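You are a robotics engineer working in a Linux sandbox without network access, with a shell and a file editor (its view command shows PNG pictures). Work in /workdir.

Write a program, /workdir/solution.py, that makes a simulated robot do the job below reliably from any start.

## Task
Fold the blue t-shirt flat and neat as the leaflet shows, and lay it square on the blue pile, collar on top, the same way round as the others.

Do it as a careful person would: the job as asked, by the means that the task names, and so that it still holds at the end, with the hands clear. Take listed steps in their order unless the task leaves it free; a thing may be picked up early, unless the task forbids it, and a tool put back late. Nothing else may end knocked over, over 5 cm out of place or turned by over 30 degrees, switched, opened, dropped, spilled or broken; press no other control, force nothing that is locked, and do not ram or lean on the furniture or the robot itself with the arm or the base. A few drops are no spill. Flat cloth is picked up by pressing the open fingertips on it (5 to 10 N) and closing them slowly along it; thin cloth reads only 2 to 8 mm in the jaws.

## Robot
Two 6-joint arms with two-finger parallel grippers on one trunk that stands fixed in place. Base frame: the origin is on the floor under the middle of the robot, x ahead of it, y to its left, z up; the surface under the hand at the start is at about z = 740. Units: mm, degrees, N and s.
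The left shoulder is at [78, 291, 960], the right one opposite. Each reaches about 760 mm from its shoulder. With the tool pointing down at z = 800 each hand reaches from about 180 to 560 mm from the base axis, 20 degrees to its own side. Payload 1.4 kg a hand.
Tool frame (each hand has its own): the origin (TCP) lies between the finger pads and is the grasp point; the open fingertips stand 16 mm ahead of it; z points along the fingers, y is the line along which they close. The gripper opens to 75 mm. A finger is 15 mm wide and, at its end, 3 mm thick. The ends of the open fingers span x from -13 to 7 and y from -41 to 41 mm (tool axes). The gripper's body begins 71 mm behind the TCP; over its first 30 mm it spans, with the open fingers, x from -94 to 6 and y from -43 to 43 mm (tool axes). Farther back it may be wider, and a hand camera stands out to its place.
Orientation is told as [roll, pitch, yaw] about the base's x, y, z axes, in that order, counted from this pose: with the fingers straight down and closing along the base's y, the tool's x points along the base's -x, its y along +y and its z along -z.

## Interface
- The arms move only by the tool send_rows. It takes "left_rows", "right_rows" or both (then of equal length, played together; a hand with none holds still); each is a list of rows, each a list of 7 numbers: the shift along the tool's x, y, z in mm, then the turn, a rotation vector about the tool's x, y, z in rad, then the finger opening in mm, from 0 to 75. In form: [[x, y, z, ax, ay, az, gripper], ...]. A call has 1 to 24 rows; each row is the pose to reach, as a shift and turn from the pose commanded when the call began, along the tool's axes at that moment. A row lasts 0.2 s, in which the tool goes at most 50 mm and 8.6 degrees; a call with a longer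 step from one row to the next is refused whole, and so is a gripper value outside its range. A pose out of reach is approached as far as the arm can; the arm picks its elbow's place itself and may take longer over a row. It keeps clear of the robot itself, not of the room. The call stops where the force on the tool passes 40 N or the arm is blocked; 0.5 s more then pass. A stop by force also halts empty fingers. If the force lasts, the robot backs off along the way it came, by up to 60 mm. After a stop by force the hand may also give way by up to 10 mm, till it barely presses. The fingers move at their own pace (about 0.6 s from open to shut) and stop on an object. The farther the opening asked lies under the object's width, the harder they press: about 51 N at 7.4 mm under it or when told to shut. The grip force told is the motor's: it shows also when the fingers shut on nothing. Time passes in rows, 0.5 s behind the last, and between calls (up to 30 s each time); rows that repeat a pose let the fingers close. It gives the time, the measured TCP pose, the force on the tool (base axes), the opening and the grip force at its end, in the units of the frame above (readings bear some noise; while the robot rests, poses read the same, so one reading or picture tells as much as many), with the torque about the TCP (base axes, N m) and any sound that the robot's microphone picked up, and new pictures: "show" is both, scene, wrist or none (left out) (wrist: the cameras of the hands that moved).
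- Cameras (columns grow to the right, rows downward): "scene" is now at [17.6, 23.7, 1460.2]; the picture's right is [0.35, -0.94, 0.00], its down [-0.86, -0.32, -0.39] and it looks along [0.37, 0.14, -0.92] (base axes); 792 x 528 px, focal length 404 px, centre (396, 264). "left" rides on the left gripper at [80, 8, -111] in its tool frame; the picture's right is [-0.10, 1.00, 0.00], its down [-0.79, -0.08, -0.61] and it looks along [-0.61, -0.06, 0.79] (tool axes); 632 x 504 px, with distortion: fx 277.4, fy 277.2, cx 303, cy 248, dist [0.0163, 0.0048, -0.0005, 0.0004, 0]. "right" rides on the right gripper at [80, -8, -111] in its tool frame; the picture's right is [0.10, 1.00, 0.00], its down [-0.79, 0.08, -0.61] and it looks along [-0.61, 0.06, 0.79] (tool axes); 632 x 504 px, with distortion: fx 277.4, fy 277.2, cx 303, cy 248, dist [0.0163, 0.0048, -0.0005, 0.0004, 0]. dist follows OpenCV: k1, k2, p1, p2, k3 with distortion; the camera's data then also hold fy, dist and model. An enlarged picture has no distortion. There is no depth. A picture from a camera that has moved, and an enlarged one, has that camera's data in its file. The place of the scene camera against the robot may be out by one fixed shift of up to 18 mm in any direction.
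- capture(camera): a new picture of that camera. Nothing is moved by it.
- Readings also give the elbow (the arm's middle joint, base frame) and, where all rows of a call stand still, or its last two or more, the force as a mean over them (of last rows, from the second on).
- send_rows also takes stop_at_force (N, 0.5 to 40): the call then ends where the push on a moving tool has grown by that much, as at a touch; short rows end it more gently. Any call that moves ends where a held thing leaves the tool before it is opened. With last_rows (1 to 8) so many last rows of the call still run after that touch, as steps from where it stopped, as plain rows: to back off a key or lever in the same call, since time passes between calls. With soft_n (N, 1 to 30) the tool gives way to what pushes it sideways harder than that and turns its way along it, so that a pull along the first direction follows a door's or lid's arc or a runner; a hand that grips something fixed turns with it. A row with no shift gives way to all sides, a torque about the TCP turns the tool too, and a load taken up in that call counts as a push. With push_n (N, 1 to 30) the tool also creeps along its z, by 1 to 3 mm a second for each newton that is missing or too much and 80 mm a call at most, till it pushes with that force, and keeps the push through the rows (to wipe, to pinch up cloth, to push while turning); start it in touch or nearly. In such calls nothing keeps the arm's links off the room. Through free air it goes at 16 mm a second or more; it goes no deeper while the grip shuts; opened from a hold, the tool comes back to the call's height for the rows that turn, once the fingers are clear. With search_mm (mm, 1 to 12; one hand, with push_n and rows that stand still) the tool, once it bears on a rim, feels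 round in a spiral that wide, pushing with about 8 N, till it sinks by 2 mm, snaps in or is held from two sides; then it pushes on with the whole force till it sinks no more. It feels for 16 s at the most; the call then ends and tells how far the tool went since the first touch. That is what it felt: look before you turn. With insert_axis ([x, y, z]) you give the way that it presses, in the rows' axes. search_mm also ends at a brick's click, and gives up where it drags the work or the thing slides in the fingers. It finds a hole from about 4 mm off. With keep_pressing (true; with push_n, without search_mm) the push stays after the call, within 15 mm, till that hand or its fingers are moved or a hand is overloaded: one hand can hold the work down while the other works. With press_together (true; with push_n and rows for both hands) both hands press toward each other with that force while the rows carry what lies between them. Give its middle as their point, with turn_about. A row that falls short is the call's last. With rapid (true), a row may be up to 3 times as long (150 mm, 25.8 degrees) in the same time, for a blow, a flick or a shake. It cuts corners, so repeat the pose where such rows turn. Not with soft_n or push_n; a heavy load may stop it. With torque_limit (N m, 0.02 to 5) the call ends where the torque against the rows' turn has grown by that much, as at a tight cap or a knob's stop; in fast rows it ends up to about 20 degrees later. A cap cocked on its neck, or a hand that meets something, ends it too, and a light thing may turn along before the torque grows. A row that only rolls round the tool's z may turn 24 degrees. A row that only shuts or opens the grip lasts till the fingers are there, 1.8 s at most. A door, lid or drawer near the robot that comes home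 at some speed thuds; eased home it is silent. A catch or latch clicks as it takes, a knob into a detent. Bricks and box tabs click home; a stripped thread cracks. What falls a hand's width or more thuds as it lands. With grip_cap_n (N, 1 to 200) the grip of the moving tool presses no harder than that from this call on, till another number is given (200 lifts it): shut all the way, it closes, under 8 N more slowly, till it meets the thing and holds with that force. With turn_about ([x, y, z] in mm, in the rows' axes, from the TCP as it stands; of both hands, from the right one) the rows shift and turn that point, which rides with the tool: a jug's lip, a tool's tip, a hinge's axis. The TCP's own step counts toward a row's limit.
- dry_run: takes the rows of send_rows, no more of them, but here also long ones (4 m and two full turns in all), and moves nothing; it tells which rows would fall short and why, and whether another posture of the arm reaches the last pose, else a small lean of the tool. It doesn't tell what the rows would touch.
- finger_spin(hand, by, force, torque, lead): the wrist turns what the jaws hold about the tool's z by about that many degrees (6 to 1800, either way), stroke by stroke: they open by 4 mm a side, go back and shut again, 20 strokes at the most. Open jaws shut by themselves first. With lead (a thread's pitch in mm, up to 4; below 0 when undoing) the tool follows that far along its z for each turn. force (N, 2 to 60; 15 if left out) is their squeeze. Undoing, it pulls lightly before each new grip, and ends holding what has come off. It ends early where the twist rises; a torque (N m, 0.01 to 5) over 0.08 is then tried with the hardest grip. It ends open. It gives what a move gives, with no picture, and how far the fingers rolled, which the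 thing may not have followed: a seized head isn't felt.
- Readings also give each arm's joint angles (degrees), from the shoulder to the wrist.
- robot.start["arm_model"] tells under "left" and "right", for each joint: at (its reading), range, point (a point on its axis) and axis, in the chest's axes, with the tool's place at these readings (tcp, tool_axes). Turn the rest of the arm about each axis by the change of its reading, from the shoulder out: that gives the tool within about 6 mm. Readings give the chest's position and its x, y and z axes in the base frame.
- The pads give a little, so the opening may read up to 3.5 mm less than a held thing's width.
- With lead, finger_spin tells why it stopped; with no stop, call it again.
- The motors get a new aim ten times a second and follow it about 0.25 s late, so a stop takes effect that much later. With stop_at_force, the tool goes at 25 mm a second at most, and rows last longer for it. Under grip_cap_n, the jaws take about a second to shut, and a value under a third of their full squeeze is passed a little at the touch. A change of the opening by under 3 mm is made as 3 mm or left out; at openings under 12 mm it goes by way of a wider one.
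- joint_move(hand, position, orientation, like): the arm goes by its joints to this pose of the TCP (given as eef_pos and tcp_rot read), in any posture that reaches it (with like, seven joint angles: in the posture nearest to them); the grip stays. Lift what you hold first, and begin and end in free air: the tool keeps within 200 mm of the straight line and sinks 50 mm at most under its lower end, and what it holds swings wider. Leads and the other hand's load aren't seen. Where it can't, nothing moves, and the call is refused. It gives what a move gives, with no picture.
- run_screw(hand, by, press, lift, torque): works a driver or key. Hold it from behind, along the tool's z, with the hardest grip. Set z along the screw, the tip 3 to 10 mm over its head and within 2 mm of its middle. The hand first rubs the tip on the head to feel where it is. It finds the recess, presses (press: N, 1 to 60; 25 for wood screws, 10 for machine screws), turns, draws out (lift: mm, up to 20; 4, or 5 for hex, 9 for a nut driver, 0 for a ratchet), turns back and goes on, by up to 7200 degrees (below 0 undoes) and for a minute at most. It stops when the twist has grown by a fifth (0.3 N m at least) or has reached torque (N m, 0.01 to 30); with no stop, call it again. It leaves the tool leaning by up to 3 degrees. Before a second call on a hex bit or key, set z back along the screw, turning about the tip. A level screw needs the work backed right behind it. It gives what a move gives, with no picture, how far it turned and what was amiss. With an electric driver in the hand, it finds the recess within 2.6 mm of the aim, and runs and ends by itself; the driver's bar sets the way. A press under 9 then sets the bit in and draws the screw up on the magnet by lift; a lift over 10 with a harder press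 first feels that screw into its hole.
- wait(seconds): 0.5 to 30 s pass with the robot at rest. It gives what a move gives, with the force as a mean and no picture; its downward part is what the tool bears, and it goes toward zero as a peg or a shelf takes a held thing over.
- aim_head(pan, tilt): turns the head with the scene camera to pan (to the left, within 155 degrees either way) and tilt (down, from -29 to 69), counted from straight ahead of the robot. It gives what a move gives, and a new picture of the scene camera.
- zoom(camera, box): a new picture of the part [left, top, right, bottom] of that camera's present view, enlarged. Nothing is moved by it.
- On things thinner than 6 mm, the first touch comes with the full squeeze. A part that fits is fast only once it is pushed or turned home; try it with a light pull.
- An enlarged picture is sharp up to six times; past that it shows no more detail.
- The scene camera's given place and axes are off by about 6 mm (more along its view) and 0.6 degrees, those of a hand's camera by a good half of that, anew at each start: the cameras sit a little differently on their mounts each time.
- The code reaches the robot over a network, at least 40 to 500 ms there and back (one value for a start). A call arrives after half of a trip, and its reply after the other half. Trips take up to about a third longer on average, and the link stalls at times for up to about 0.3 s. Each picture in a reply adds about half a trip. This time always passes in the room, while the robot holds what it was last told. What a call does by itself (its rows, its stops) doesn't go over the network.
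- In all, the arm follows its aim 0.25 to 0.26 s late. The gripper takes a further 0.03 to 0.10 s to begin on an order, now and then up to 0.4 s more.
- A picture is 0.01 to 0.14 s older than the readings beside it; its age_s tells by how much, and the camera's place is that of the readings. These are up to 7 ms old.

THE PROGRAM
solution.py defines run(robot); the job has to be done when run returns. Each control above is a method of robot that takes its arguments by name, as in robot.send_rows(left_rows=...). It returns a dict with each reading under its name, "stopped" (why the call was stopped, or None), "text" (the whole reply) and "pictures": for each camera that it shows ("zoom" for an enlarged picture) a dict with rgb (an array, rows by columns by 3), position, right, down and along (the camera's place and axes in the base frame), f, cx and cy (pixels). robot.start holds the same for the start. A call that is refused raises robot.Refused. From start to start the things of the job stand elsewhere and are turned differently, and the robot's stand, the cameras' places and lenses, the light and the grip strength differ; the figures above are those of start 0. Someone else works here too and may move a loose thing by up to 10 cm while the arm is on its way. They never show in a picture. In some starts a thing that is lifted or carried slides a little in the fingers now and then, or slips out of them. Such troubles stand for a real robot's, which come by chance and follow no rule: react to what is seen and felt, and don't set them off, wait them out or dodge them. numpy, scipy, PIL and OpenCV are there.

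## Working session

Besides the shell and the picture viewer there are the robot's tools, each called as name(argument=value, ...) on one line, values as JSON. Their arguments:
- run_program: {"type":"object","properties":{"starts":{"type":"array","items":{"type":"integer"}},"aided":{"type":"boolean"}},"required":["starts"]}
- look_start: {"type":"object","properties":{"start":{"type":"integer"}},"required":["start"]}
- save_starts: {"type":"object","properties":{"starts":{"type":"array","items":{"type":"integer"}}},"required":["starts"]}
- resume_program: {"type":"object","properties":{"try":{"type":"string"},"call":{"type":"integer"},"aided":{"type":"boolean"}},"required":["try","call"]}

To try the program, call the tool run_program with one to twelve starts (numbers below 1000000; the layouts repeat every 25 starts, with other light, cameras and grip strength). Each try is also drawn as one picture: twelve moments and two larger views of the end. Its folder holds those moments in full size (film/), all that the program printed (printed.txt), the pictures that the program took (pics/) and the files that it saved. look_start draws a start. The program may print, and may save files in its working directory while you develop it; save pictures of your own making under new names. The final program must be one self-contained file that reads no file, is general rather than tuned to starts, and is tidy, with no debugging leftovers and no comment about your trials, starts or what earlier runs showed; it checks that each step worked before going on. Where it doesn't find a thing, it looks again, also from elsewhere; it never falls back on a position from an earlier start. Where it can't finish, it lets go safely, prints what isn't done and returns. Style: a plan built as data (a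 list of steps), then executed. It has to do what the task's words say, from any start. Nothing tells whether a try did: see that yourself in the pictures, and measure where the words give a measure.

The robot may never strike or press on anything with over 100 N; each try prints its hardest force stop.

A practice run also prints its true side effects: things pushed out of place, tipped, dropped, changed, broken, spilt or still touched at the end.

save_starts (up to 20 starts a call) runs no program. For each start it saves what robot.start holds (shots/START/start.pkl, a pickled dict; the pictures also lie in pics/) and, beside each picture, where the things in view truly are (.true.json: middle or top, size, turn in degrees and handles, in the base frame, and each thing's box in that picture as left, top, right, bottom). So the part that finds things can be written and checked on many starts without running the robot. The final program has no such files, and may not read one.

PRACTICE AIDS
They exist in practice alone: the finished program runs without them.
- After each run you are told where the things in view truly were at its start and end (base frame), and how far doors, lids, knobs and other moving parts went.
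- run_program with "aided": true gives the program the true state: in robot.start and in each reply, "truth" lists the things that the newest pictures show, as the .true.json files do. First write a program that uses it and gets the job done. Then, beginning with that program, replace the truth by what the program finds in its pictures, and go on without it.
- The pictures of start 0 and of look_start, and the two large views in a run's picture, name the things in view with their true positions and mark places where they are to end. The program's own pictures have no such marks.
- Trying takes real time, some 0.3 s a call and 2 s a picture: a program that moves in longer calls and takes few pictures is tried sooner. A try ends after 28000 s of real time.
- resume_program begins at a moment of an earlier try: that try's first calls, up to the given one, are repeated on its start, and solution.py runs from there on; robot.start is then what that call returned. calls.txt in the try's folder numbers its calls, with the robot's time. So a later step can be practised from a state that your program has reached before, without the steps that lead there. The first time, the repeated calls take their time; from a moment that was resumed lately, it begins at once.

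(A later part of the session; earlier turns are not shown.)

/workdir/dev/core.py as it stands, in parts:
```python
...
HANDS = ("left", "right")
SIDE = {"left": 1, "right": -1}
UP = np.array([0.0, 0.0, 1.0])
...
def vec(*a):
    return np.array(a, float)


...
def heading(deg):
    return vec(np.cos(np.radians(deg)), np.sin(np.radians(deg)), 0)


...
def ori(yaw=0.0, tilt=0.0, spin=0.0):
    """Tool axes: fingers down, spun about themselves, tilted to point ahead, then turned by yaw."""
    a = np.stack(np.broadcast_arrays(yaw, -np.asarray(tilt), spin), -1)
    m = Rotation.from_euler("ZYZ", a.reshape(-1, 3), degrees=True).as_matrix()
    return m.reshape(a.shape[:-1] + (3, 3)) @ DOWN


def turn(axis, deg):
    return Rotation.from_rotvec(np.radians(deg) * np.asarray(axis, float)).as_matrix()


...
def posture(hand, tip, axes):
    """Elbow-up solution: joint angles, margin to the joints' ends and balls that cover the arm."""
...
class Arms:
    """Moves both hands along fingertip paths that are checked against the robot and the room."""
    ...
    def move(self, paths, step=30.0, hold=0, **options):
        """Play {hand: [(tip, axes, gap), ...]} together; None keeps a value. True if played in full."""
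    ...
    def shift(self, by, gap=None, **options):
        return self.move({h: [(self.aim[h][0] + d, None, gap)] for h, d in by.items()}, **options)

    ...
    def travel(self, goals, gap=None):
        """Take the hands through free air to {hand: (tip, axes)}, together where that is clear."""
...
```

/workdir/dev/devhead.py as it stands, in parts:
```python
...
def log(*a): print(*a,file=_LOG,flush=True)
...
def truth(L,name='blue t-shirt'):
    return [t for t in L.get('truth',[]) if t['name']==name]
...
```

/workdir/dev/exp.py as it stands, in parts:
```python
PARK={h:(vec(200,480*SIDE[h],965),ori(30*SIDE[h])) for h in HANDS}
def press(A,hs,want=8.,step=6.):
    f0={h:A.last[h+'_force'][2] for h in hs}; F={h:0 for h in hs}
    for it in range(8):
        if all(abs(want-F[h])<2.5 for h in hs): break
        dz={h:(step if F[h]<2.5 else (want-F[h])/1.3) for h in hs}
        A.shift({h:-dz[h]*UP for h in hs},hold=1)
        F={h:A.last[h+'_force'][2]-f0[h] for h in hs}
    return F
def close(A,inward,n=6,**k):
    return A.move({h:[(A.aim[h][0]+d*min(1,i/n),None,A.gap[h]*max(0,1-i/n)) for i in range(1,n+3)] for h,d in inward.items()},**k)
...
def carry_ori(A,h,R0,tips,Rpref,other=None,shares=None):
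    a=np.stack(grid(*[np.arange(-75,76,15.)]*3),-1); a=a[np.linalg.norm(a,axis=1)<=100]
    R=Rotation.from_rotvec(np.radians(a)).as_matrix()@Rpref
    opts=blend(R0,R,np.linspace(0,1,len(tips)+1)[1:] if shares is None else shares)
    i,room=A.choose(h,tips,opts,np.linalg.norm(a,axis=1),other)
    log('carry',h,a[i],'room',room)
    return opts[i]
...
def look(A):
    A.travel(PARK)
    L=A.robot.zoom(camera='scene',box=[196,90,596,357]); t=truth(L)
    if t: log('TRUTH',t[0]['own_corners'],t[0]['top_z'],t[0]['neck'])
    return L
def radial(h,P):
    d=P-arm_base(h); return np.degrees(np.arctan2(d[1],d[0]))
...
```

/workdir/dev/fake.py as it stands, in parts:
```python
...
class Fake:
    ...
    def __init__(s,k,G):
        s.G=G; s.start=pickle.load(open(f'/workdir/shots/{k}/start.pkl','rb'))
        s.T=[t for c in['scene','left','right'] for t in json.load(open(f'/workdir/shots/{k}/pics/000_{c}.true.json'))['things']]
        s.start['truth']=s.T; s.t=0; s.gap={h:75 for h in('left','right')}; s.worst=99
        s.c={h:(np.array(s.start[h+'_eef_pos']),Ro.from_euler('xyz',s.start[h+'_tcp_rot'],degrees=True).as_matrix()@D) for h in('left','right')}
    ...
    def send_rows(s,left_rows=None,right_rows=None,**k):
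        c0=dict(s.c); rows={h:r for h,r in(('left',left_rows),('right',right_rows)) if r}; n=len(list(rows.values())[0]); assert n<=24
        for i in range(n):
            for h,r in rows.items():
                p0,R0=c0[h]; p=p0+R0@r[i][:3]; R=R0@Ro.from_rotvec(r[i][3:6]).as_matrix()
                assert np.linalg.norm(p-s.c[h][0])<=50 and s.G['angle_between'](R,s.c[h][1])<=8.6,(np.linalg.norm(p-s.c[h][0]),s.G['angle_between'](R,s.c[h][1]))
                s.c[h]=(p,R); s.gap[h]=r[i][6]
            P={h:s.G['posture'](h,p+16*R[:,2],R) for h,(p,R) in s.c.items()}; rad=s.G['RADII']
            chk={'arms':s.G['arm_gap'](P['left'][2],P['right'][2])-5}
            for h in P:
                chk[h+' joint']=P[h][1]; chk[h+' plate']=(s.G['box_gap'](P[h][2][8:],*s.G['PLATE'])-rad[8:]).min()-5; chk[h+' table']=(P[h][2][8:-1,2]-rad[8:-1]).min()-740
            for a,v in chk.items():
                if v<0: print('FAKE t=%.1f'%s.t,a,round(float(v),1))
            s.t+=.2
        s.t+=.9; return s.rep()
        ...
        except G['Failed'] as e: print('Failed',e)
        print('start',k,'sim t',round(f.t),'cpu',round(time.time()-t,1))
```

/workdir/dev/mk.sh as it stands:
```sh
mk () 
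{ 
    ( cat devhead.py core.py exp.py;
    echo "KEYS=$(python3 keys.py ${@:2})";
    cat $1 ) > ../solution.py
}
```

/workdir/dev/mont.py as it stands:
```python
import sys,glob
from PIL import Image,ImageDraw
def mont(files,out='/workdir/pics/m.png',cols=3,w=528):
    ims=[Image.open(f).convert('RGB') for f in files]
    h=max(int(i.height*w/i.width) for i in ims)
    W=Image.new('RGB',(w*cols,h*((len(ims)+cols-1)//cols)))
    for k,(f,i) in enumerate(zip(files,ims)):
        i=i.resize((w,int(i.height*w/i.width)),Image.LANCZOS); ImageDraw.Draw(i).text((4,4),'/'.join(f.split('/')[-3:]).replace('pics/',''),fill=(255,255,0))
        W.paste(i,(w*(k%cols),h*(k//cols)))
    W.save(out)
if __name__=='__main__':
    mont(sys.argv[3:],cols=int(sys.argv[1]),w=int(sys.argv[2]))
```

View /workdir/pics/m.png

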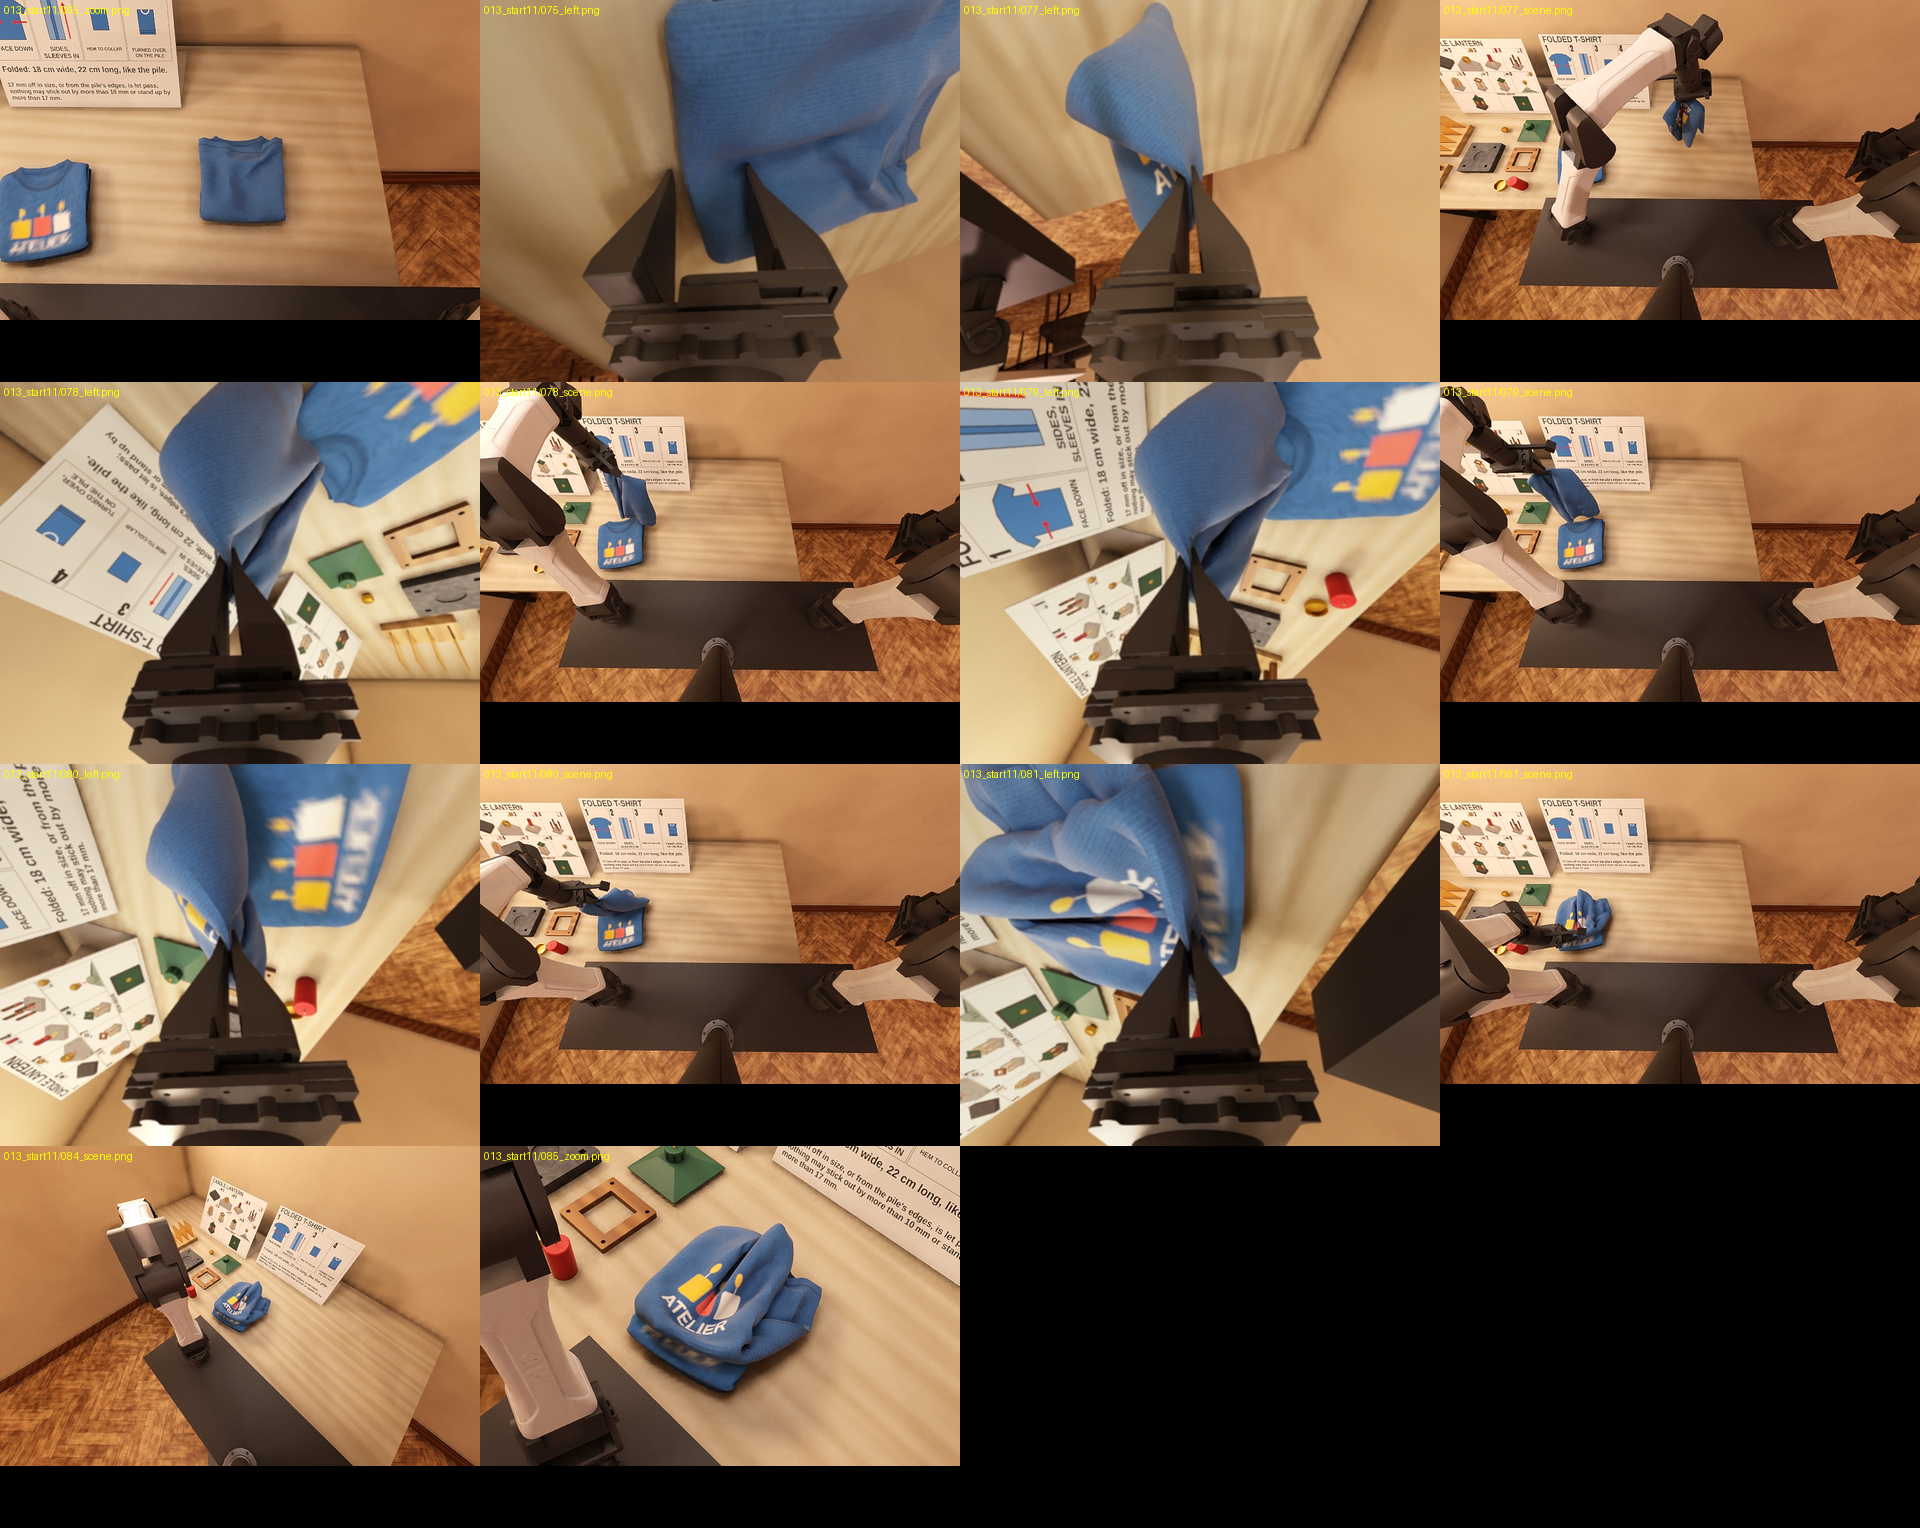

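```bash
cd /workdir/dev; cat >> exp.py <<'E'
def flip2(A,E,a,OP=55,out=8,vg=62,tilt=30,scoop=15,HL=225,XL=330,ENDZ=25,phi=0,rel=30,sweep=25,run=185,pics=True,stay=.5):
    fa=heading(a); side=heading(a+90); R={h:turn(side,-scoop)@ori(a-90*SIDE[h],tilt) for h in HANDS}
    rise=OP/2*np.sin(np.radians(scoop))
    c={h:E+fa*(OP/2-out)+side*SIDE[h]*vg+UP*rise for h in HANDS}
    A.travel({h:(c[h]+70*UP,R[h]) for h in c},gap={h:OP for h in c}); A.move({h:[(c[h]+8*UP,None,None)] for h in c}); press(A,HANDS,step=4)
    if pics: A.robot.capture(camera='left')
    close(A,{h:fa*OP*stay-UP*rise for h in c},n=8)
    if pics: A.robot.capture(camera='left')
    top={h:A.aim[h][0]*vec(1,1,0)+fa*(XL-A.aim['left'][0][0])+UP*(740+HL) for h in c}
    A.move({h:[(A.aim[h][0]+fa*20+UP*80,None,0),(top[h],None,0)] for h in c},step=20,hold=2,show='both')
    T=np.linspace(0,np.pi/2,13)[1:]; paths={}; other=None
    for h in ('left','right','left'):
        tips=np.array([top[h]+fa*run*np.sin(t)-UP*(HL-ENDZ)*(.5*(1-np.cos(t))+.5*t/T[-1]) for t in T])
        Rs=carry_ori(A,h,R[h],tips,turn(side,phi)@ori(a-90*SIDE[h],tilt),other)
        other=posture(h,tips,Rs)[2]; paths[h]=[(p,r,0) for p,r in zip(tips,Rs)]
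    A.move({h:p[:5] for h,p in paths.items()},show='wrist'); A.move({h:p[5:] for h,p in paths.items()},show='wrist')
    A.move({h:[(None,None,rel)]*2+[(A.aim[h][0]+fa*sweep,None,rel),(A.aim[h][0]+fa*sweep+60*UP,None,rel)] for h in c},step=15)
def twirl(A,h,C,by,z=15,force=5,gap=75):
    y0=radial(h,C)-by/2
    A.travel({h:(C+80*UP,ori(y0))},gap={h:gap}); A.move({h:[(C+z*UP,None,None)]}); press(A,[h],force,step=4)
    A.move({h:[(None,ori(y0+by*s),None) for s in np.linspace(0,1,37)[1:]]},show='wrist'); A.shift({h:70*UP})
E
cat > e8.py <<'E'
def run(robot):
    A=Arms(robot)
    flip2(A,vec(322,-5,740),0)
    L=look(A); t=truth(L)[0]; log(t)
    twirl(A,'left',vec(*np.mean(t['corners'],0)[:2],740),180); L=look(A); log(truth(L))
E
. ./mk.sh; mk e8.py 11; python3 fake.py 11; grep -v '^  ' log.txt | cut -c1-200
```

```text
start 11 sim t 61 cpu 0.4
travel lack 0 [('left', 'right')]
carry left [0. 0. 0.] room 51.35125168440811
carry right [0. 0. 0.] room 16.6461709275204
carry left [0. 0. 0.] room 16.6461709275204
travel lack 0 [('left', 'right')]
TRUTH [[197.0, -166.0, 742.0], [196.0, 167.0, 742.0], [543.0, 253.0, 743.0], [543.0, -252.0, 743.0]] 748.0 [631.0, 0.0, 742.0]
{'name': 'blue t-shirt', 'centre': [428.0, 0.0, 742.0], 'corners': [[196.0, 167.0, 742.0], [197.0, -166.0, 742.0], [543.0, -252.0, 743.0], [543.0, 253.0, 743.0]], 'top_z': 748.0, 'own_corners': [[197.
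travel lack 0 [('left', 'right')]
travel lack 0 [('left', 'right')]
TRUTH [[197.0, -166.0, 742.0], [196.0, 167.0, 742.0], [543.0, 253.0, 743.0], [543.0, -252.0, 743.0]] 748.0 [631.0, 0.0, 742.0]
[{'name': 'blue t-shirt', 'centre': [428.0, 0.0, 742.0], 'corners': [[196.0, 167.0, 742.0], [197.0, -166.0, 742.0], [543.0, -252.0, 743.0], [543.0, 253.0, 743.0]], 'top_z': 748.0, 'own_corners': [[197
```

resume_program(try="012_start11", call=44, aided=true)

```text
start 11: the program ran to its end; ended at 189 s after 33 calls; force stops 0; side effects: none; picture: runs/014_start11/film.png
truly, at the start (base frame, mm): blue t-shirt middle [428.0, 0.0, 742.0], its own corners (two of the hem, then the upper outer ends) [[197.0, -166.0, 742.0], [196.0, 167.0, 742.0], [543.0, 253.0, 743.0], [543.0, -252.0, 743.0]], the middle of its top edge [631.0, 0.0, 742.0], 100% lying open; folded blue t-shirt middle [345.0, 402.0, 771.0], turned -78.0 degrees; folded blue t-shirt middle [355.0, 414.0, 750.0], turned -80.0 degrees; leaflet middle [725.0, 355.0, 873.0], turned -90.0 degrees
truly, at the end (base frame, mm): blue t-shirt middle [526.0, -13.0, 761.0], its own corners (two of the hem, then the upper outer ends) [[472.0, -89.0, 742.0], [475.0, 36.0, 742.0], [537.0, -67.0, 749.0], [494.0, 16.0, 759.0]], the middle of its top edge [422.0, -19.0, 742.0], 21% lying open; red pillar candle middle [237.0, 620.0, 771.0], turned 90.0 degrees; folded blue t-shirt middle [345.0, 402.0, 771.0], turned -78.0 degrees; folded blue t-shirt middle [355.0, 414.0, 750.0], turned -80.0 degrees; candle socket middle [237.0, 705.0, 748.0], turned 90.0 degrees; top frame middle [352.0, 660.0, 746.0], turned -90.0 degrees; lantern roof middle [497.0, 660.0, 772.0], turned -90.0 degrees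; lantern base middle [357.0, 830.0, 752.0], turned -90.0 degrees
```

```bash
cd /workdir/dev; cat ../runs/014_start11/log.txt | grep -v pick | cut -c1-190; python3 mont.py 4 480 $(ls ../runs/014_start11/pics/*.png | tail -14 | grep -v right)
```

```text
travel lack 0 [('left', 'right')]
  t=123.2 l aim [341.5  57.  817.1] err [-0.5  0.3 -0.3] ori [-98.  29.  17.] F [-0.3, 0.1, -0.1] gap 54.7 gf 0.1
  t=123.2 r aim [341.5 -67.  817.1] err [ 0.  -2.  -1.5] ori [ 98.  28. -17.] F [-1.2, -0.2, 0.0] gap 54.6 gf 0.1
  t=124.8 l aim [341.5  57.  755.1] err [ 0.6  0.5 -0.1] ori [-98.  29.  17.] F [-0.7, -0.6, 1.8] gap 54.7 gf 0.0
  t=124.8 r aim [341.5 -67.  755.1] err [ 1.2 -1.9 -1.1] ori [ 98.  28. -17.] F [0.4, -0.8, 1.0] gap 54.6 gf 0.0
  t=126.2 l aim [341.5  57.  751.1] err [ 0.6  0.9 -1.2] ori [-98.  29.  17.] F [0.0, -0.3, 0.7] gap 54.7 gf 0.1
  t=126.2 r aim [341.5 -67.  751.1] err [ 1.3 -1.8 -0.7] ori [ 98.  29. -17.] F [-0.1, 0.4, 0.9] gap 54.6 gf 0.1
  t=127.6 l aim [341.5  57.  747.1] err [0.8 0.  0.2] ori [-98.  29.  17.] F [-0.6, -0.9, 0.3] gap 54.7 gf 0.0
  t=127.6 r aim [341.5 -67.  747.1] err [ 1.1 -1.3  1.3] ori [ 98.  29. -17.] F [-4.1, -3.5, 13.9] gap 54.6 gf 0.0
  t=129.0 l aim [341.5  57.  743.1] err [0.4 0.2 3. ] ori [-98.  29.  17.] F [-6.9, 7.8, 26.6] gap 54.7 gf 0.0
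  t=129.0 r aim [341.5 -67.  750.9] err [ 1.3 -1.5 -1.3] ori [ 98.  29. -17.] F [0.3, 0.7, -0.6] gap 54.6 gf 0.3
  t=130.4 l aim [341.5  57.  756. ] err [-0.4  0.2 -1.3] ori [-98.  29.  17.] F [-0.3, 0.5, -0.7] gap 54.7 gf 0.1
  t=130.4 r aim [341.5 -67.  746.9] err [ 1.4 -1.4  1.7] ori [ 98.  29. -17.] F [-4.4, -4.4, 13.2] gap 54.6 gf 0.1
  t=131.8 l aim [341.5  57.  752. ] err [ 0.2  0.4 -0.2] ori [-98.  29.  17.] F [-0.5, 0.3, 1.0] gap 54.7 gf 0.1
  t=131.8 r aim [341.5 -67.  750.1] err [ 1.2 -1.2 -0.2] ori [ 98.  29. -17.] F [0.6, -0.6, 0.1] gap 54.6 gf 0.3
  t=133.2 l aim [341.5  57.  748. ] err [-0.3 -0.1 -0. ] ori [-98.  29.  17.] F [0.1, -0.6, 0.9] gap 54.7 gf 0.0
  t=133.2 r aim [341.5 -67.  746.1] err [ 0.6 -1.4  2. ] ori [ 98.  29. -17.] F [-5.2, -4.9, 17.0] gap 54.6 gf 0.0
  t=134.7 l aim [341.5  57.  744. ] err [-0.4  0.4  2.4] ori [-98.  29.  17.] F [-4.4, 6.5, 17.7] gap 54.7 gf 0.1
  t=134.7 r aim [341.5 -67.  752.3] err [ 0.5 -0.8 -1.1] ori [ 98.  29. -17.] F [-0.5, -0.4, 0.4] gap 54.6 gf 0.0
  t=136.0 l aim [341.5  57.  750.1] err [-0.2  0.2 -1.1] ori [-98.  29.  17.] F [-0.4, -0.1, 0.2] gap 54.7 gf 0.0
  t=136.0 r aim [341.5 -67.  748.3] err [ 0.7 -1.   0.5] ori [ 98.  29. -17.] F [-2.7, -3.8, 10.6] gap 54.6 gf 0.0
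  t=139.8 l aim [369.  57. 743.] err [ 3.9 -4.2  3.5] ori [-99.  30.  18.] F [-2.2, 0.8, 5.1] gap 8.2 gf 20.0
  t=139.8 r aim [369.  -67.  741.2] err [4.3 5.1 4.9] ori [ 99.  30. -18.] F [-1.6, -0.4, 7.3] gap 8.3 gf 22.3
  t=144.6 l aim [330.  57. 965.] err [ 0.5 -1.1 -1.3] ori [-99.  29.  17.] F [1.3, 0.0, -0.9] gap 7.8 gf 19.1
  t=144.6 r aim [330. -67. 965.] err [ 0.4  0.  -2.1] ori [ 98.  29. -17.] F [0.6, 0.3, -0.8] gap 8.2 gf 20.3
carry left [0. 0. 0.] room 51.35125168440811
carry right [0. 0. 0.] room 16.6461709275204
carry left [0. 0. 0.] room 16.6461709275204
  t=147.4 l aim [442.6  57.  902.7] err [1.7 0.1 0.4] ori [-95.  30.  10.] F [-1.8, -0.8, -0.2] gap 7.8 gf 18.5
  t=147.4 r aim [442.6 -67.  902.7] err [ 0.4 -0.8 -0.6] ori [ 95.  30. -10.] F [-0.6, -0.4, 0.0] gap 8.0 gf 20.9
  t=150.3 l aim [515.  57. 765.] err [ 2.3 -1.5  2.1] ori [-90.  31.   1.] F [-0.4, 0.0, 2.7] gap 7.7 gf 19.0
  t=150.3 r aim [515. -67. 765.] err [3.4 2.4 2.5] ori [91. 31. -1.] F [-1.2, 0.5, 2.7] gap 8.0 gf 20.9
  t=153.6 l aim [540.  57. 825.] err [-0.4 -0.3 -1.9] ori [-90.  30.  -0.] F [-0.1, -1.0, -0.3] gap 29.8 gf 0.1
  t=153.6 r aim [540. -67. 825.] err [-0.9 -0.6 -2. ] ori [90. 30.  0.] F [0.7, -0.8, -1.2] gap 29.9 gf 0.0
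travel lack 0 [('left', 'right')]
  t=159.4 l aim [200. 480. 965.] err [ 2.   0.6 -0.5] ori [30.  0. -0.] F [1.1, 0.9, 0.7] gap 29.8 gf 0.0
  t=159.4 r aim [ 200. -480.  965.] err [ 0.3 -1.   0.3] ori [-30.  -0.  -0.] F [1.2, -2.1, 1.3] gap 29.9 gf 0.1
TRUTH [[472.0, -89.0, 742.0], [475.0, 36.0, 742.0], [537.0, -67.0, 749.0], [494.0, 16.0, 759.0]] 818.0 [422.0, -19.0, 742.0]
{'name': 'blue t-shirt', 'centre': [526.0, -14.0, 761.0], 'corners': [[404.0, 35.0, 742.0], [450.0, -116.0, 745.0], [589.0, -91.0, 762.0], [576.0, 76.0, 766.0]], 'top_z': 818.0, 'own_corners
travel lack 2.0556216062616386 [('left', 'right')]
  t=166.2 l aim [483.7  -5.9 813.9] err [ 0.7 -0.1 -0.5] ori [-126.   -0.    0.] F [-0.5, 1.1, 0.8] gap 74.6 gf 0.0
  t=167.4 l aim [504.8 -24.  755. ] err [-18.8  16.5  53.3] ori [-126.   -0.    0.] F [-0.5, 1.2, 0.2] gap 74.6 gf 0.0
  > left hand out of reach, approached as far as the arm can: row 1 (row 1: joint 4 at its end (1 is at the shoulder); short by 16.0 mm and 0.0 degrees)
  t=168.8 l aim [486.   -7.5 804.3] err [-1.2  0.9 -1.5] ori [-126.   -0.    0.] F [1.0, -0.7, -1.0] gap 74.6 gf 0.1
  t=170.2 l aim [486.   -7.5 800.3] err [-0.8  0.9 -1.1] ori [-126.   -0.    0.] F [-0.2, 1.5, -0.6] gap 74.6 gf 0.0
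  t=171.6 l aim [486.   -7.5 796.3] err [-1.   0.6 -0.3] ori [-126.   -0.    0.] F [-1.2, 0.6, -0.3] gap 74.6 gf 0.0
  t=173.0 l aim [486.   -7.5 792.3] err [-1.4  0.9  0.1] ori [-126.   -0.    0.] F [-0.3, -0.1, 0.9] gap 74.6 gf 0.2
  t=174.4 l aim [486.   -7.5 788.3] err [-0.6  0.6  1.7] ori [-126.   -0.    0.] F [-0.9, 0.2, 0.5] gap 74.6 gf 0.0
  t=175.8 l aim [486.   -7.5 784.3] err [-1.   1.2 -0. ] ori [-126.   -0.    0.] F [-1.4, 0.2, -0.4] gap 74.6 gf 0.0
  t=177.2 l aim [486.   -7.5 780.3] err [-0.4  0.8  1.4] ori [-126.   -0.    0.] F [-1.2, 0.8, -0.2] gap 74.6 gf 0.1
  t=178.7 l aim [486.   -7.5 776.3] err [-0.6  0.8  0.5] ori [-126.   -0.    0.] F [0.0, 0.8, -0.1] gap 74.6 gf 0.0
  t=180.3 l aim [486.   -7.5 776.3] err [-2.   3.1  1.8] ori [-118.   -0.   -0.] F [-0.2, -0.5, -0.5] gap 74.6 gf 0.1
  > left hand out of reach, approached as far as the arm can: row 3 (row 3: the arm can't take that pose from this posture; short by 2.0 mm and 6.0 degrees)
  t=181.9 l aim [484.   -4.4 848.1] err [  2.2  -2.8 -45.8] ori [-118.    0.    2.] F [-1.5, 0.4, 0.4] gap 74.6 gf 0.0
  > left hand out of reach, approached as far as the arm can: row 2 (row 2: joint 4 at its end (1 is at the shoulder); short by 24.0 mm and 0.0 degrees)
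travel lack 0 [('left', 'right')]
  t=187.8 l aim [200. 480. 965.] err [-1.3 -0.7  9.9] ori [30. -0.  1.] F [0.1, 0.7, 1.3] gap 74.6 gf 0.1
TRUTH [[472.0, -89.0, 742.0], [475.0, 36.0, 742.0], [537.0, -67.0, 749.0], [494.0, 16.0, 759.0]] 817.0 [422.0, -19.0, 742.0]
[{'name': 'blue t-shirt', 'centre': [526.0, -13.0, 761.0], 'corners': [[404.0, 35.0, 742.0], [450.0, -116.0, 745.0], [590.0, -91.0, 762.0], [576.0, 76.0, 766.0]], 'top_z': 817.0, 'own_corner
```

View /workdir/pics/m.png

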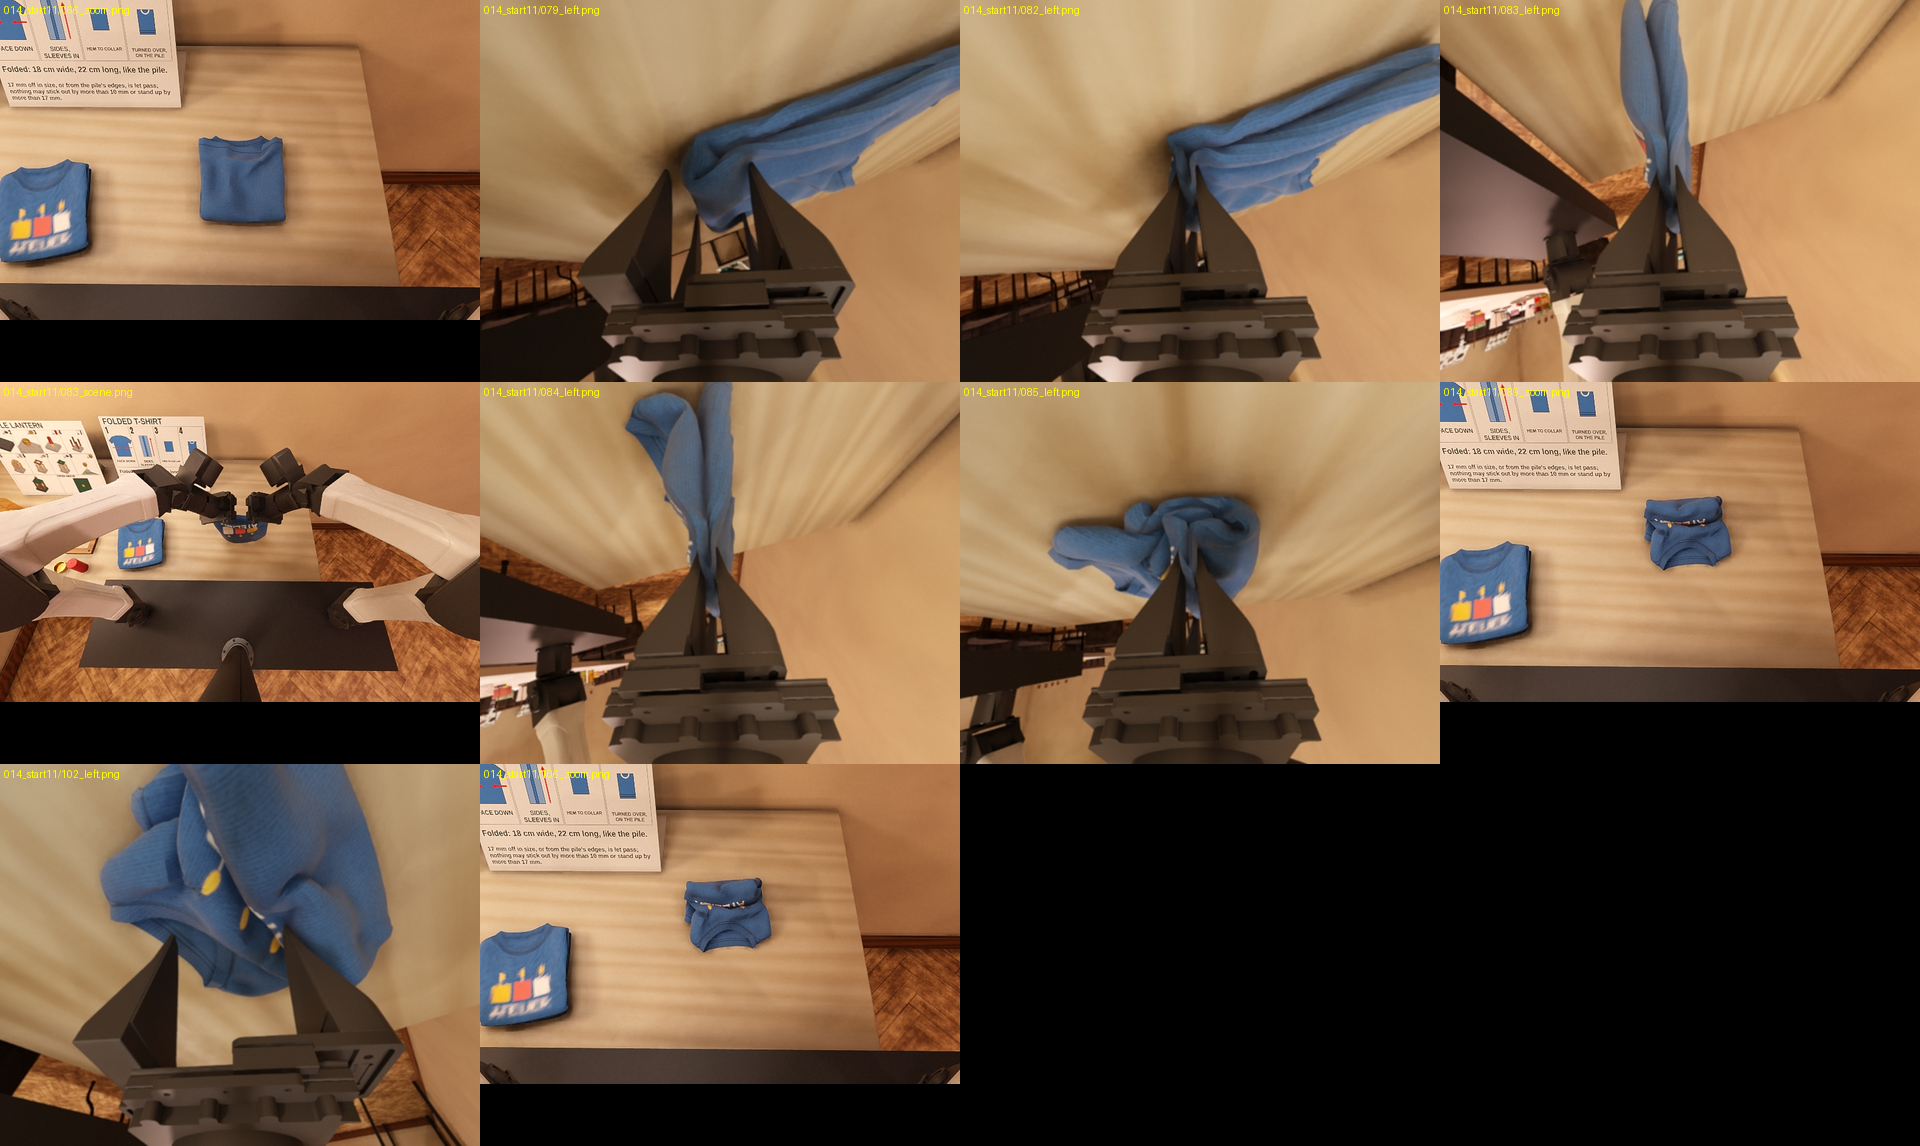

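```bash
cd /workdir/dev; python3 - <<'E'
s=open('exp.py').read()
a=s.index('def press('); b=s.index('def close(')
s=s[:a]+'''def press(A,hs,want=8.,step=4.,low=4.5,high=13):
    f0={h:A.last[h+'_force'][2] for h in hs}; F={h:0 for h in hs}
    for it in range(12):
        dz={h:step if F[h]<2 else 1.5 if F[h]<low else -(F[h]-want)/6 if F[h]>high else 0 for h in hs}
        if not any(dz.values()): break
        A.shift({h:-dz[h]*UP for h in hs if dz[h]})
        F={h:A.last[h+'_force'][2]-f0[h] for h in hs}
    return F
'''+s[b:]
a=s.index('def flip2('); b=s.index('def twirl(')
s=s[:a]+'''def flip2(A,E,a,G,OP=55,out=8,vg=62,tilt=30,scoop=15,HL=205,HT=165,ENDZ=22,phi=0,rel=30,sweep=25,run=215,pics=True,stay=.5):
    fa=heading(a); side=heading(a+90); R={h:turn(side,-scoop)@ori(a-90*SIDE[h],tilt) for h in HANDS}
    rise=OP/2*np.sin(np.radians(scoop))
    c={h:E+fa*(OP/2-out)+side*SIDE[h]*vg+UP*rise for h in HANDS}
    A.travel({h:(c[h]+70*UP,R[h]) for h in c},gap={h:OP for h in c}); A.move({h:[(c[h]+5*UP,None,None)] for h in c}); press(A,HANDS,step=3)
    close(A,{h:fa*OP*stay-UP*rise for h in c},n=8)
    end={h:G+fa*70+side*SIDE[h]*vg+UP*ENDZ for h in c}
    top={h:end[h]-fa*run+UP*(HL-ENDZ) for h in c}
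    A.move({h:[(A.aim[h][0]+fa*20+UP*80,None,0),(A.aim[h][0]+UP*HL,None,0),(top[h],None,0)] for h in c},step=25,hold=1)
    T=np.linspace(0,np.pi/2,13); paths={}; other=None
    for h in ('left','right','left'):
        tips=np.array([end[h]-fa*(run-15)*(1-.5*np.sin(t)-.5*t/T[-1])+UP*(HT-ENDZ)*(.5*np.cos(t)+.5*(1-t/T[-1])) for t in T])
        Rs=carry_ori(A,h,R[h],tips,turn(side,phi)@ori(a-90*SIDE[h],tilt),other)
        other=posture(h,tips,Rs)[2]; paths[h]=[(p,r,0) for p,r in zip(tips,Rs)]
    A.move({h:p[:5] for h,p in paths.items()},show='wrist'); A.move({h:p[5:] for h,p in paths.items()},show='wrist')
    A.move({h:[(None,None,rel)]*2+[(A.aim[h][0]+fa*sweep,None,rel),(A.aim[h][0]+fa*sweep+60*UP,None,rel)] for h in c},step=15)
'''+s[b:]
s+='''def onto(A,E,a,C,b,OP=55,out=8,scoop=15,HZ=50,ENDZ=22,grip=40,rel=30,sweep=25,place=15,pics=True):
    h='left'; fa=heading(a); w=heading(a-90); R=turn(fa,-scoop)@ori(a); rise=OP/2*np.sin(np.radians(scoop))
    c=E+w*(OP/2-out)+UP*rise
    A.travel({h:(c+80*UP,R)},gap={h:OP}); A.move({h:[(c+5*UP,None,None)]}); press(A,[h],step=3)
    if pics: A.robot.capture(camera=h)
    close(A,{h:w*OP/2-UP*rise},n=8)
    l=heading(b+90); R1=turn(heading(b),-place)@ori(b)
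    A.move({h:[(C-l*(94+grip+25)+UP*HZ,R1,0)]},step=15,show='both')
    A.move({h:[(C-l*40+UP*HZ,R1,0)]},step=15,show='both')
    A.move({h:[(C+l*20+UP*(ENDZ+10),R1,0),(C+l*(94-grip)+UP*ENDZ,R1,0)]},step=15,show='both')
    A.move({h:[(None,None,rel)]*2+[(A.aim[h][0]+l*sweep,None,rel),(A.aim[h][0]+l*sweep+60*UP,None,rel)]},step=15)
'''
open('exp.py','w').write(s)
E
cat > e8.py <<'E'
def pose(t):
    c=np.array(t['centre']); n=np.array(t['neck']); a=np.degrees(np.arctan2(*(n-c)[1::-1])); c=n-heading(a)*100; c[2]=740; return c,a
def run(robot):
    A=Arms(robot); C=vec(345,402,782); b=12
    G=C+heading(b-90)*275; G[2]=740
    flip2(A,vec(322,-5,740),0,G)
    L=look(A); c,a=pose(truth(L)[0]); log(c,a)
    twirl(A,'left',c,(b-a)%360,z=12); L=look(A); c,a=pose(truth(L)[0]); log(c,a)
E
. ./mk.sh; mk e8.py 11; python3 fake.py 11; grep -v '^  ' log.txt | cut -c1-200
```

```text
FAKE t=39.7 left joint -10.9
FAKE t=39.9 left joint -22.2
FAKE t=40.1 left joint -33.7
FAKE t=40.3 left joint -45.5
FAKE t=41.4 left joint -45.3
FAKE t=42.5 left joint -45.1
FAKE t=43.6 left joint -44.9
FAKE t=44.7 left joint -44.9
FAKE t=45.8 left joint -44.9
FAKE t=46.0 left joint -44.9
FAKE t=46.2 left joint -44.9
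FAKE t=46.4 left joint -44.9
FAKE t=46.6 left joint -44.9
FAKE t=46.8 left joint -45.0
FAKE t=47.0 left joint -45.0
FAKE t=47.2 left joint -45.0
FAKE t=47.4 left joint -45.0
FAKE t=47.6 left joint -45.0
FAKE t=47.8 left joint -45.0
FAKE t=48.0 left joint -45.0
FAKE t=48.2 left joint -45.0
FAKE t=48.4 left joint -45.0
FAKE t=48.6 left joint -45.0
FAKE t=48.8 left joint -45.0
FAKE t=49.0 left joint -45.0
FAKE t=49.2 left joint -45.0
FAKE t=49.4 left joint -45.0
FAKE t=49.6 left joint -45.0
FAKE t=49.8 left joint -45.0
FAKE t=50.0 left joint -45.0
FAKE t=50.2 left joint -45.0
FAKE t=50.4 left joint -45.0
FAKE t=51.5 left joint -45.0
FAKE t=51.7 left joint -45.0
FAKE t=51.9 left joint -45.0
FAKE t=52.1 left joint -45.0
FAKE t=52.3 left joint -45.0
FAKE t=52.5 left joint -45.0
FAKE t=52.7 left joint -44.9
FAKE t=52.9 left joint -44.9
FAKE t=53.1 left joint -44.9
FAKE t=53.3 left joint -44.9
FAKE t=53.5 left joint -44.9
FAKE t=53.7 left joint -44.9
FAKE t=54.8 left joint -46.1
FAKE t=55.0 left joint -48.0
FAKE t=55.2 left joint -50.4
FAKE t=56.3 left joint -32.7
FAKE t=56.5 left joint -15.6
start 11 sim t 62 cpu 0.4
travel lack 0 [('left', 'right')]
carry left [0. 0. 0.] room 48.35125168440811
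carry right [0. 0. 0.] room 16.646170927520394
carry left [0. 0. 0.] room 16.646170927520394
travel lack 0 [('left', 'right')]
TRUTH [[197.0, -166.0, 742.0], [196.0, 167.0, 742.0], [543.0, 253.0, 743.0], [543.0, -252.0, 743.0]] 748.0 [631.0, 0.0, 742.0]
[531.   0. 740.] 0.0
travel lack 11.224548212414447 [('left', 'right')]
travel lack 0 [('left', 'right')]
TRUTH [[197.0, -166.0, 742.0], [196.0, 167.0, 742.0], [543.0, 253.0, 743.0], [543.0, -252.0, 743.0]] 748.0 [631.0, 0.0, 742.0]
[531.   0. 740.] 0.0
```

```bash
cd /workdir/dev; python3 - <<'E'
s=open('fake.py').read()
s=s.replace("if v<0: print('FAKE t=%.1f'%s.t,a,round(float(v),1))","if v<0: k=(a,int(s.t//10)*10); s.bad[k]=min(s.bad.get(k,0),round(float(v),1))")
s=s.replace("s.worst=99","s.bad={}").replace("'cpu',round(time.time()-t,1))","'cpu',round(time.time()-t,1),f.bad)")
open('fake.py','w').write(s)
E
```

```text
(no output)
```

resume_program(try="012_start11", call=44, aided=true)

```text
start 11: the program ran to its end; ended at 176 s after 20 calls; force stops 0; side effects: none; picture: runs/015_start11/film.png
truly, at the start (base frame, mm): blue t-shirt middle [428.0, 0.0, 742.0], its own corners (two of the hem, then the upper outer ends) [[197.0, -166.0, 742.0], [196.0, 167.0, 742.0], [543.0, 253.0, 743.0], [543.0, -252.0, 743.0]], the middle of its top edge [631.0, 0.0, 742.0], 100% lying open; folded blue t-shirt middle [345.0, 402.0, 771.0], turned -78.0 degrees; folded blue t-shirt middle [355.0, 414.0, 750.0], turned -80.0 degrees; leaflet middle [725.0, 355.0, 873.0], turned -90.0 degrees
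truly, at the end (base frame, mm): blue t-shirt middle [380.0, 127.0, 752.0], its own corners (two of the hem, then the upper outer ends) [[479.0, 184.0, 745.0], [454.0, 43.0, 744.0], [409.0, 179.0, 749.0], [420.0, 84.0, 756.0]], the middle of its top edge [504.0, 109.0, 742.0], 29% lying open; red pillar candle middle [237.0, 620.0, 771.0], turned 90.0 degrees; folded blue t-shirt middle [345.0, 402.0, 771.0], turned -78.0 degrees; folded blue t-shirt middle [355.0, 414.0, 750.0], turned -80.0 degrees; candle socket middle [237.0, 705.0, 748.0], turned 90.0 degrees; top frame middle [352.0, 660.0, 746.0], turned -90.0 degrees; lantern roof middle [497.0, 660.0, 772.0], turned -90.0 degrees; lantern base middle [357.0, 830.0, 752.0], turned -90.0 degrees
```

```bash
cd /workdir/dev; cat ../runs/015_start11/log.txt | grep -v pick | tail -32| cut -c1-150; python3 mont.py 3 600 $(ls ../runs/015_start11/pics/*.png | tail -7 | grep -v right); tail -1 ../runs/015_start11/calls.txt
```

```text
  t=126.0 r aim [341.5 -67.  749.1] err [ 1.2 -1.8 -0.4] ori [ 98.  29. -17.] F [-2.8, -2.8, 7.5] gap 54.6 gf 0.5
  t=127.3 l aim [341.5  57.  746.1] err [0.1 0.2 0.9] ori [-98.  29.  17.] F [-1.1, 1.9, 6.6] gap 54.7 gf 0.1
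  t=130.3 l aim [369.  57. 739.] err [ 4.3 -6.2  5.1] ori [-100.   30.   19.] F [-1.6, 0.3, 4.6] gap 8.3 gf 20.1
  t=130.3 r aim [369. -67. 742.] err [5.  5.6 4.3] ori [100.  30. -19.] F [-2.9, -0.8, 6.8] gap 7.5 gf 46.7
  t=135.2 l aim [257.2 195.  945. ] err [ 0.6 -0.8  0.1] ori [-98.  29.  17.] F [0.1, -0.5, -0.8] gap 8.2 gf 18.3
  t=135.2 r aim [257.2  71.  945. ] err [ 0.   1.3 -0.2] ori [ 98.  29. -17.] F [0.9, 0.5, 0.3] gap 7.1 gf 46.0
carry left [0. 0. 0.] room 48.35125168440811
carry right [0. 0. 0.] room 16.646170927520394
carry left [0. 0. 0.] room 16.646170927520394
  t=137.4 l aim [355.5 195.  871.6] err [-0.3 -0.4 -0.3] ori [-95.  30.  11.] F [-2.2, -1.8, -0.2] gap 8.2 gf 18.5
  t=137.4 r aim [355.5  71.  871.6] err [2.6 1.1 0. ] ori [ 96.  30. -11.] F [-1.4, -0.4, -0.3] gap 7.1 gf 45.4
  t=140.5 l aim [472.2 195.  762. ] err [-0.2 -2.2  0.3] ori [-90.  30.   1.] F [-2.5, -1.2, 0.4] gap 8.2 gf 18.5
  t=140.5 r aim [472.2  71.  762. ] err [3.2 1.1 0.7] ori [90. 30. -1.] F [-2.8, -1.2, 1.3] gap 7.1 gf 45.9
  t=143.8 l aim [497.2 195.  822. ] err [-0.  -0.4 -2.1] ori [-90.  30.  -0.] F [1.0, 0.4, -0.8] gap 30.1 gf 0.0
  t=143.8 r aim [497.2  71.  822. ] err [ 0.7 -2.3 -3.3] ori [90. 30.  0.] F [-2.6, -1.6, -0.4] gap 30.3 gf 0.0
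travel lack 0 [('left', 'right')]
  t=149.7 l aim [200. 480. 965.] err [ 1.   0.9 -0.6] ori [30.  0.  0.] F [0.2, 0.6, 0.8] gap 30.1 gf 0.0
  t=149.7 r aim [ 200. -480.  965.] err [ 0.  -0.9  0.4] ori [-30.   0.  -0.] F [1.3, -1.4, -0.3] gap 30.3 gf 0.1
TRUTH [[338.0, 53.0, 744.0], [337.0, 196.0, 744.0], [404.0, 70.0, 749.0], [379.0, 159.0, 758.0]] 780.0 [301.0, 122.0, 742.0]
[400.9 125.3 740. ] -178.13737905069334
travel lack 0 [('left', 'right')]
  t=156.3 l aim [400.9 125.3 820. ] err [-0.8  0.8  0.7] ori [-122.   -0.   -0.] F [-1.7, 2.0, 0.3] gap 75.0 gf 0.1
  t=158.0 l aim [400.9 125.3 752. ] err [0.8 0.3 0.1] ori [-122.   -0.   -0.] F [0.4, 0.9, 0.8] gap 75.0 gf 0.2
  t=159.2 l aim [400.9 125.3 748. ] err [ 0.4 -0.   0.5] ori [-122.   -0.   -0.] F [-0.1, 0.3, 3.5] gap 75.0 gf 0.0
  t=160.4 l aim [400.9 125.3 746.5] err [0.5 0.1 0.9] ori [-122.   -0.   -0.] F [-0.9, 0.1, 5.3] gap 75.0 gf 0.0
  t=166.4 l aim [400.9 125.3 746.5] err [-0.4  1.   2. ] ori [ 4. -0. -0.] F [1.8, -0.6, 5.7] gap 74.8 gf 0.0
  t=170.0 l aim [400.9 125.3 746.5] err [0.6 2.1 1.1] ori [67.  0.  0.] F [0.9, 1.5, 6.0] gap 75.0 gf 0.0
  t=171.8 l aim [400.9 125.3 816.5] err [-0.4  1.1 -2.3] ori [68.  0.  0.] F [-0.2, 0.6, -0.8] gap 75.0 gf 0.1
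travel lack 0 [('left', 'right')]
  t=175.3 l aim [200. 480. 965.] err [-0.7  0.8 -0.4] ori [30. -0.  0.] F [0.5, -0.9, 0.0] gap 75.0 gf 0.1
TRUTH [[479.0, 184.0, 745.0], [454.0, 43.0, 744.0], [409.0, 179.0, 749.0], [420.0, 84.0, 756.0]] 780.0 [504.0, 109.0, 742.0]
[405.  123.4 740. ] -8.259437979878806
64 175.8 s zoom
```

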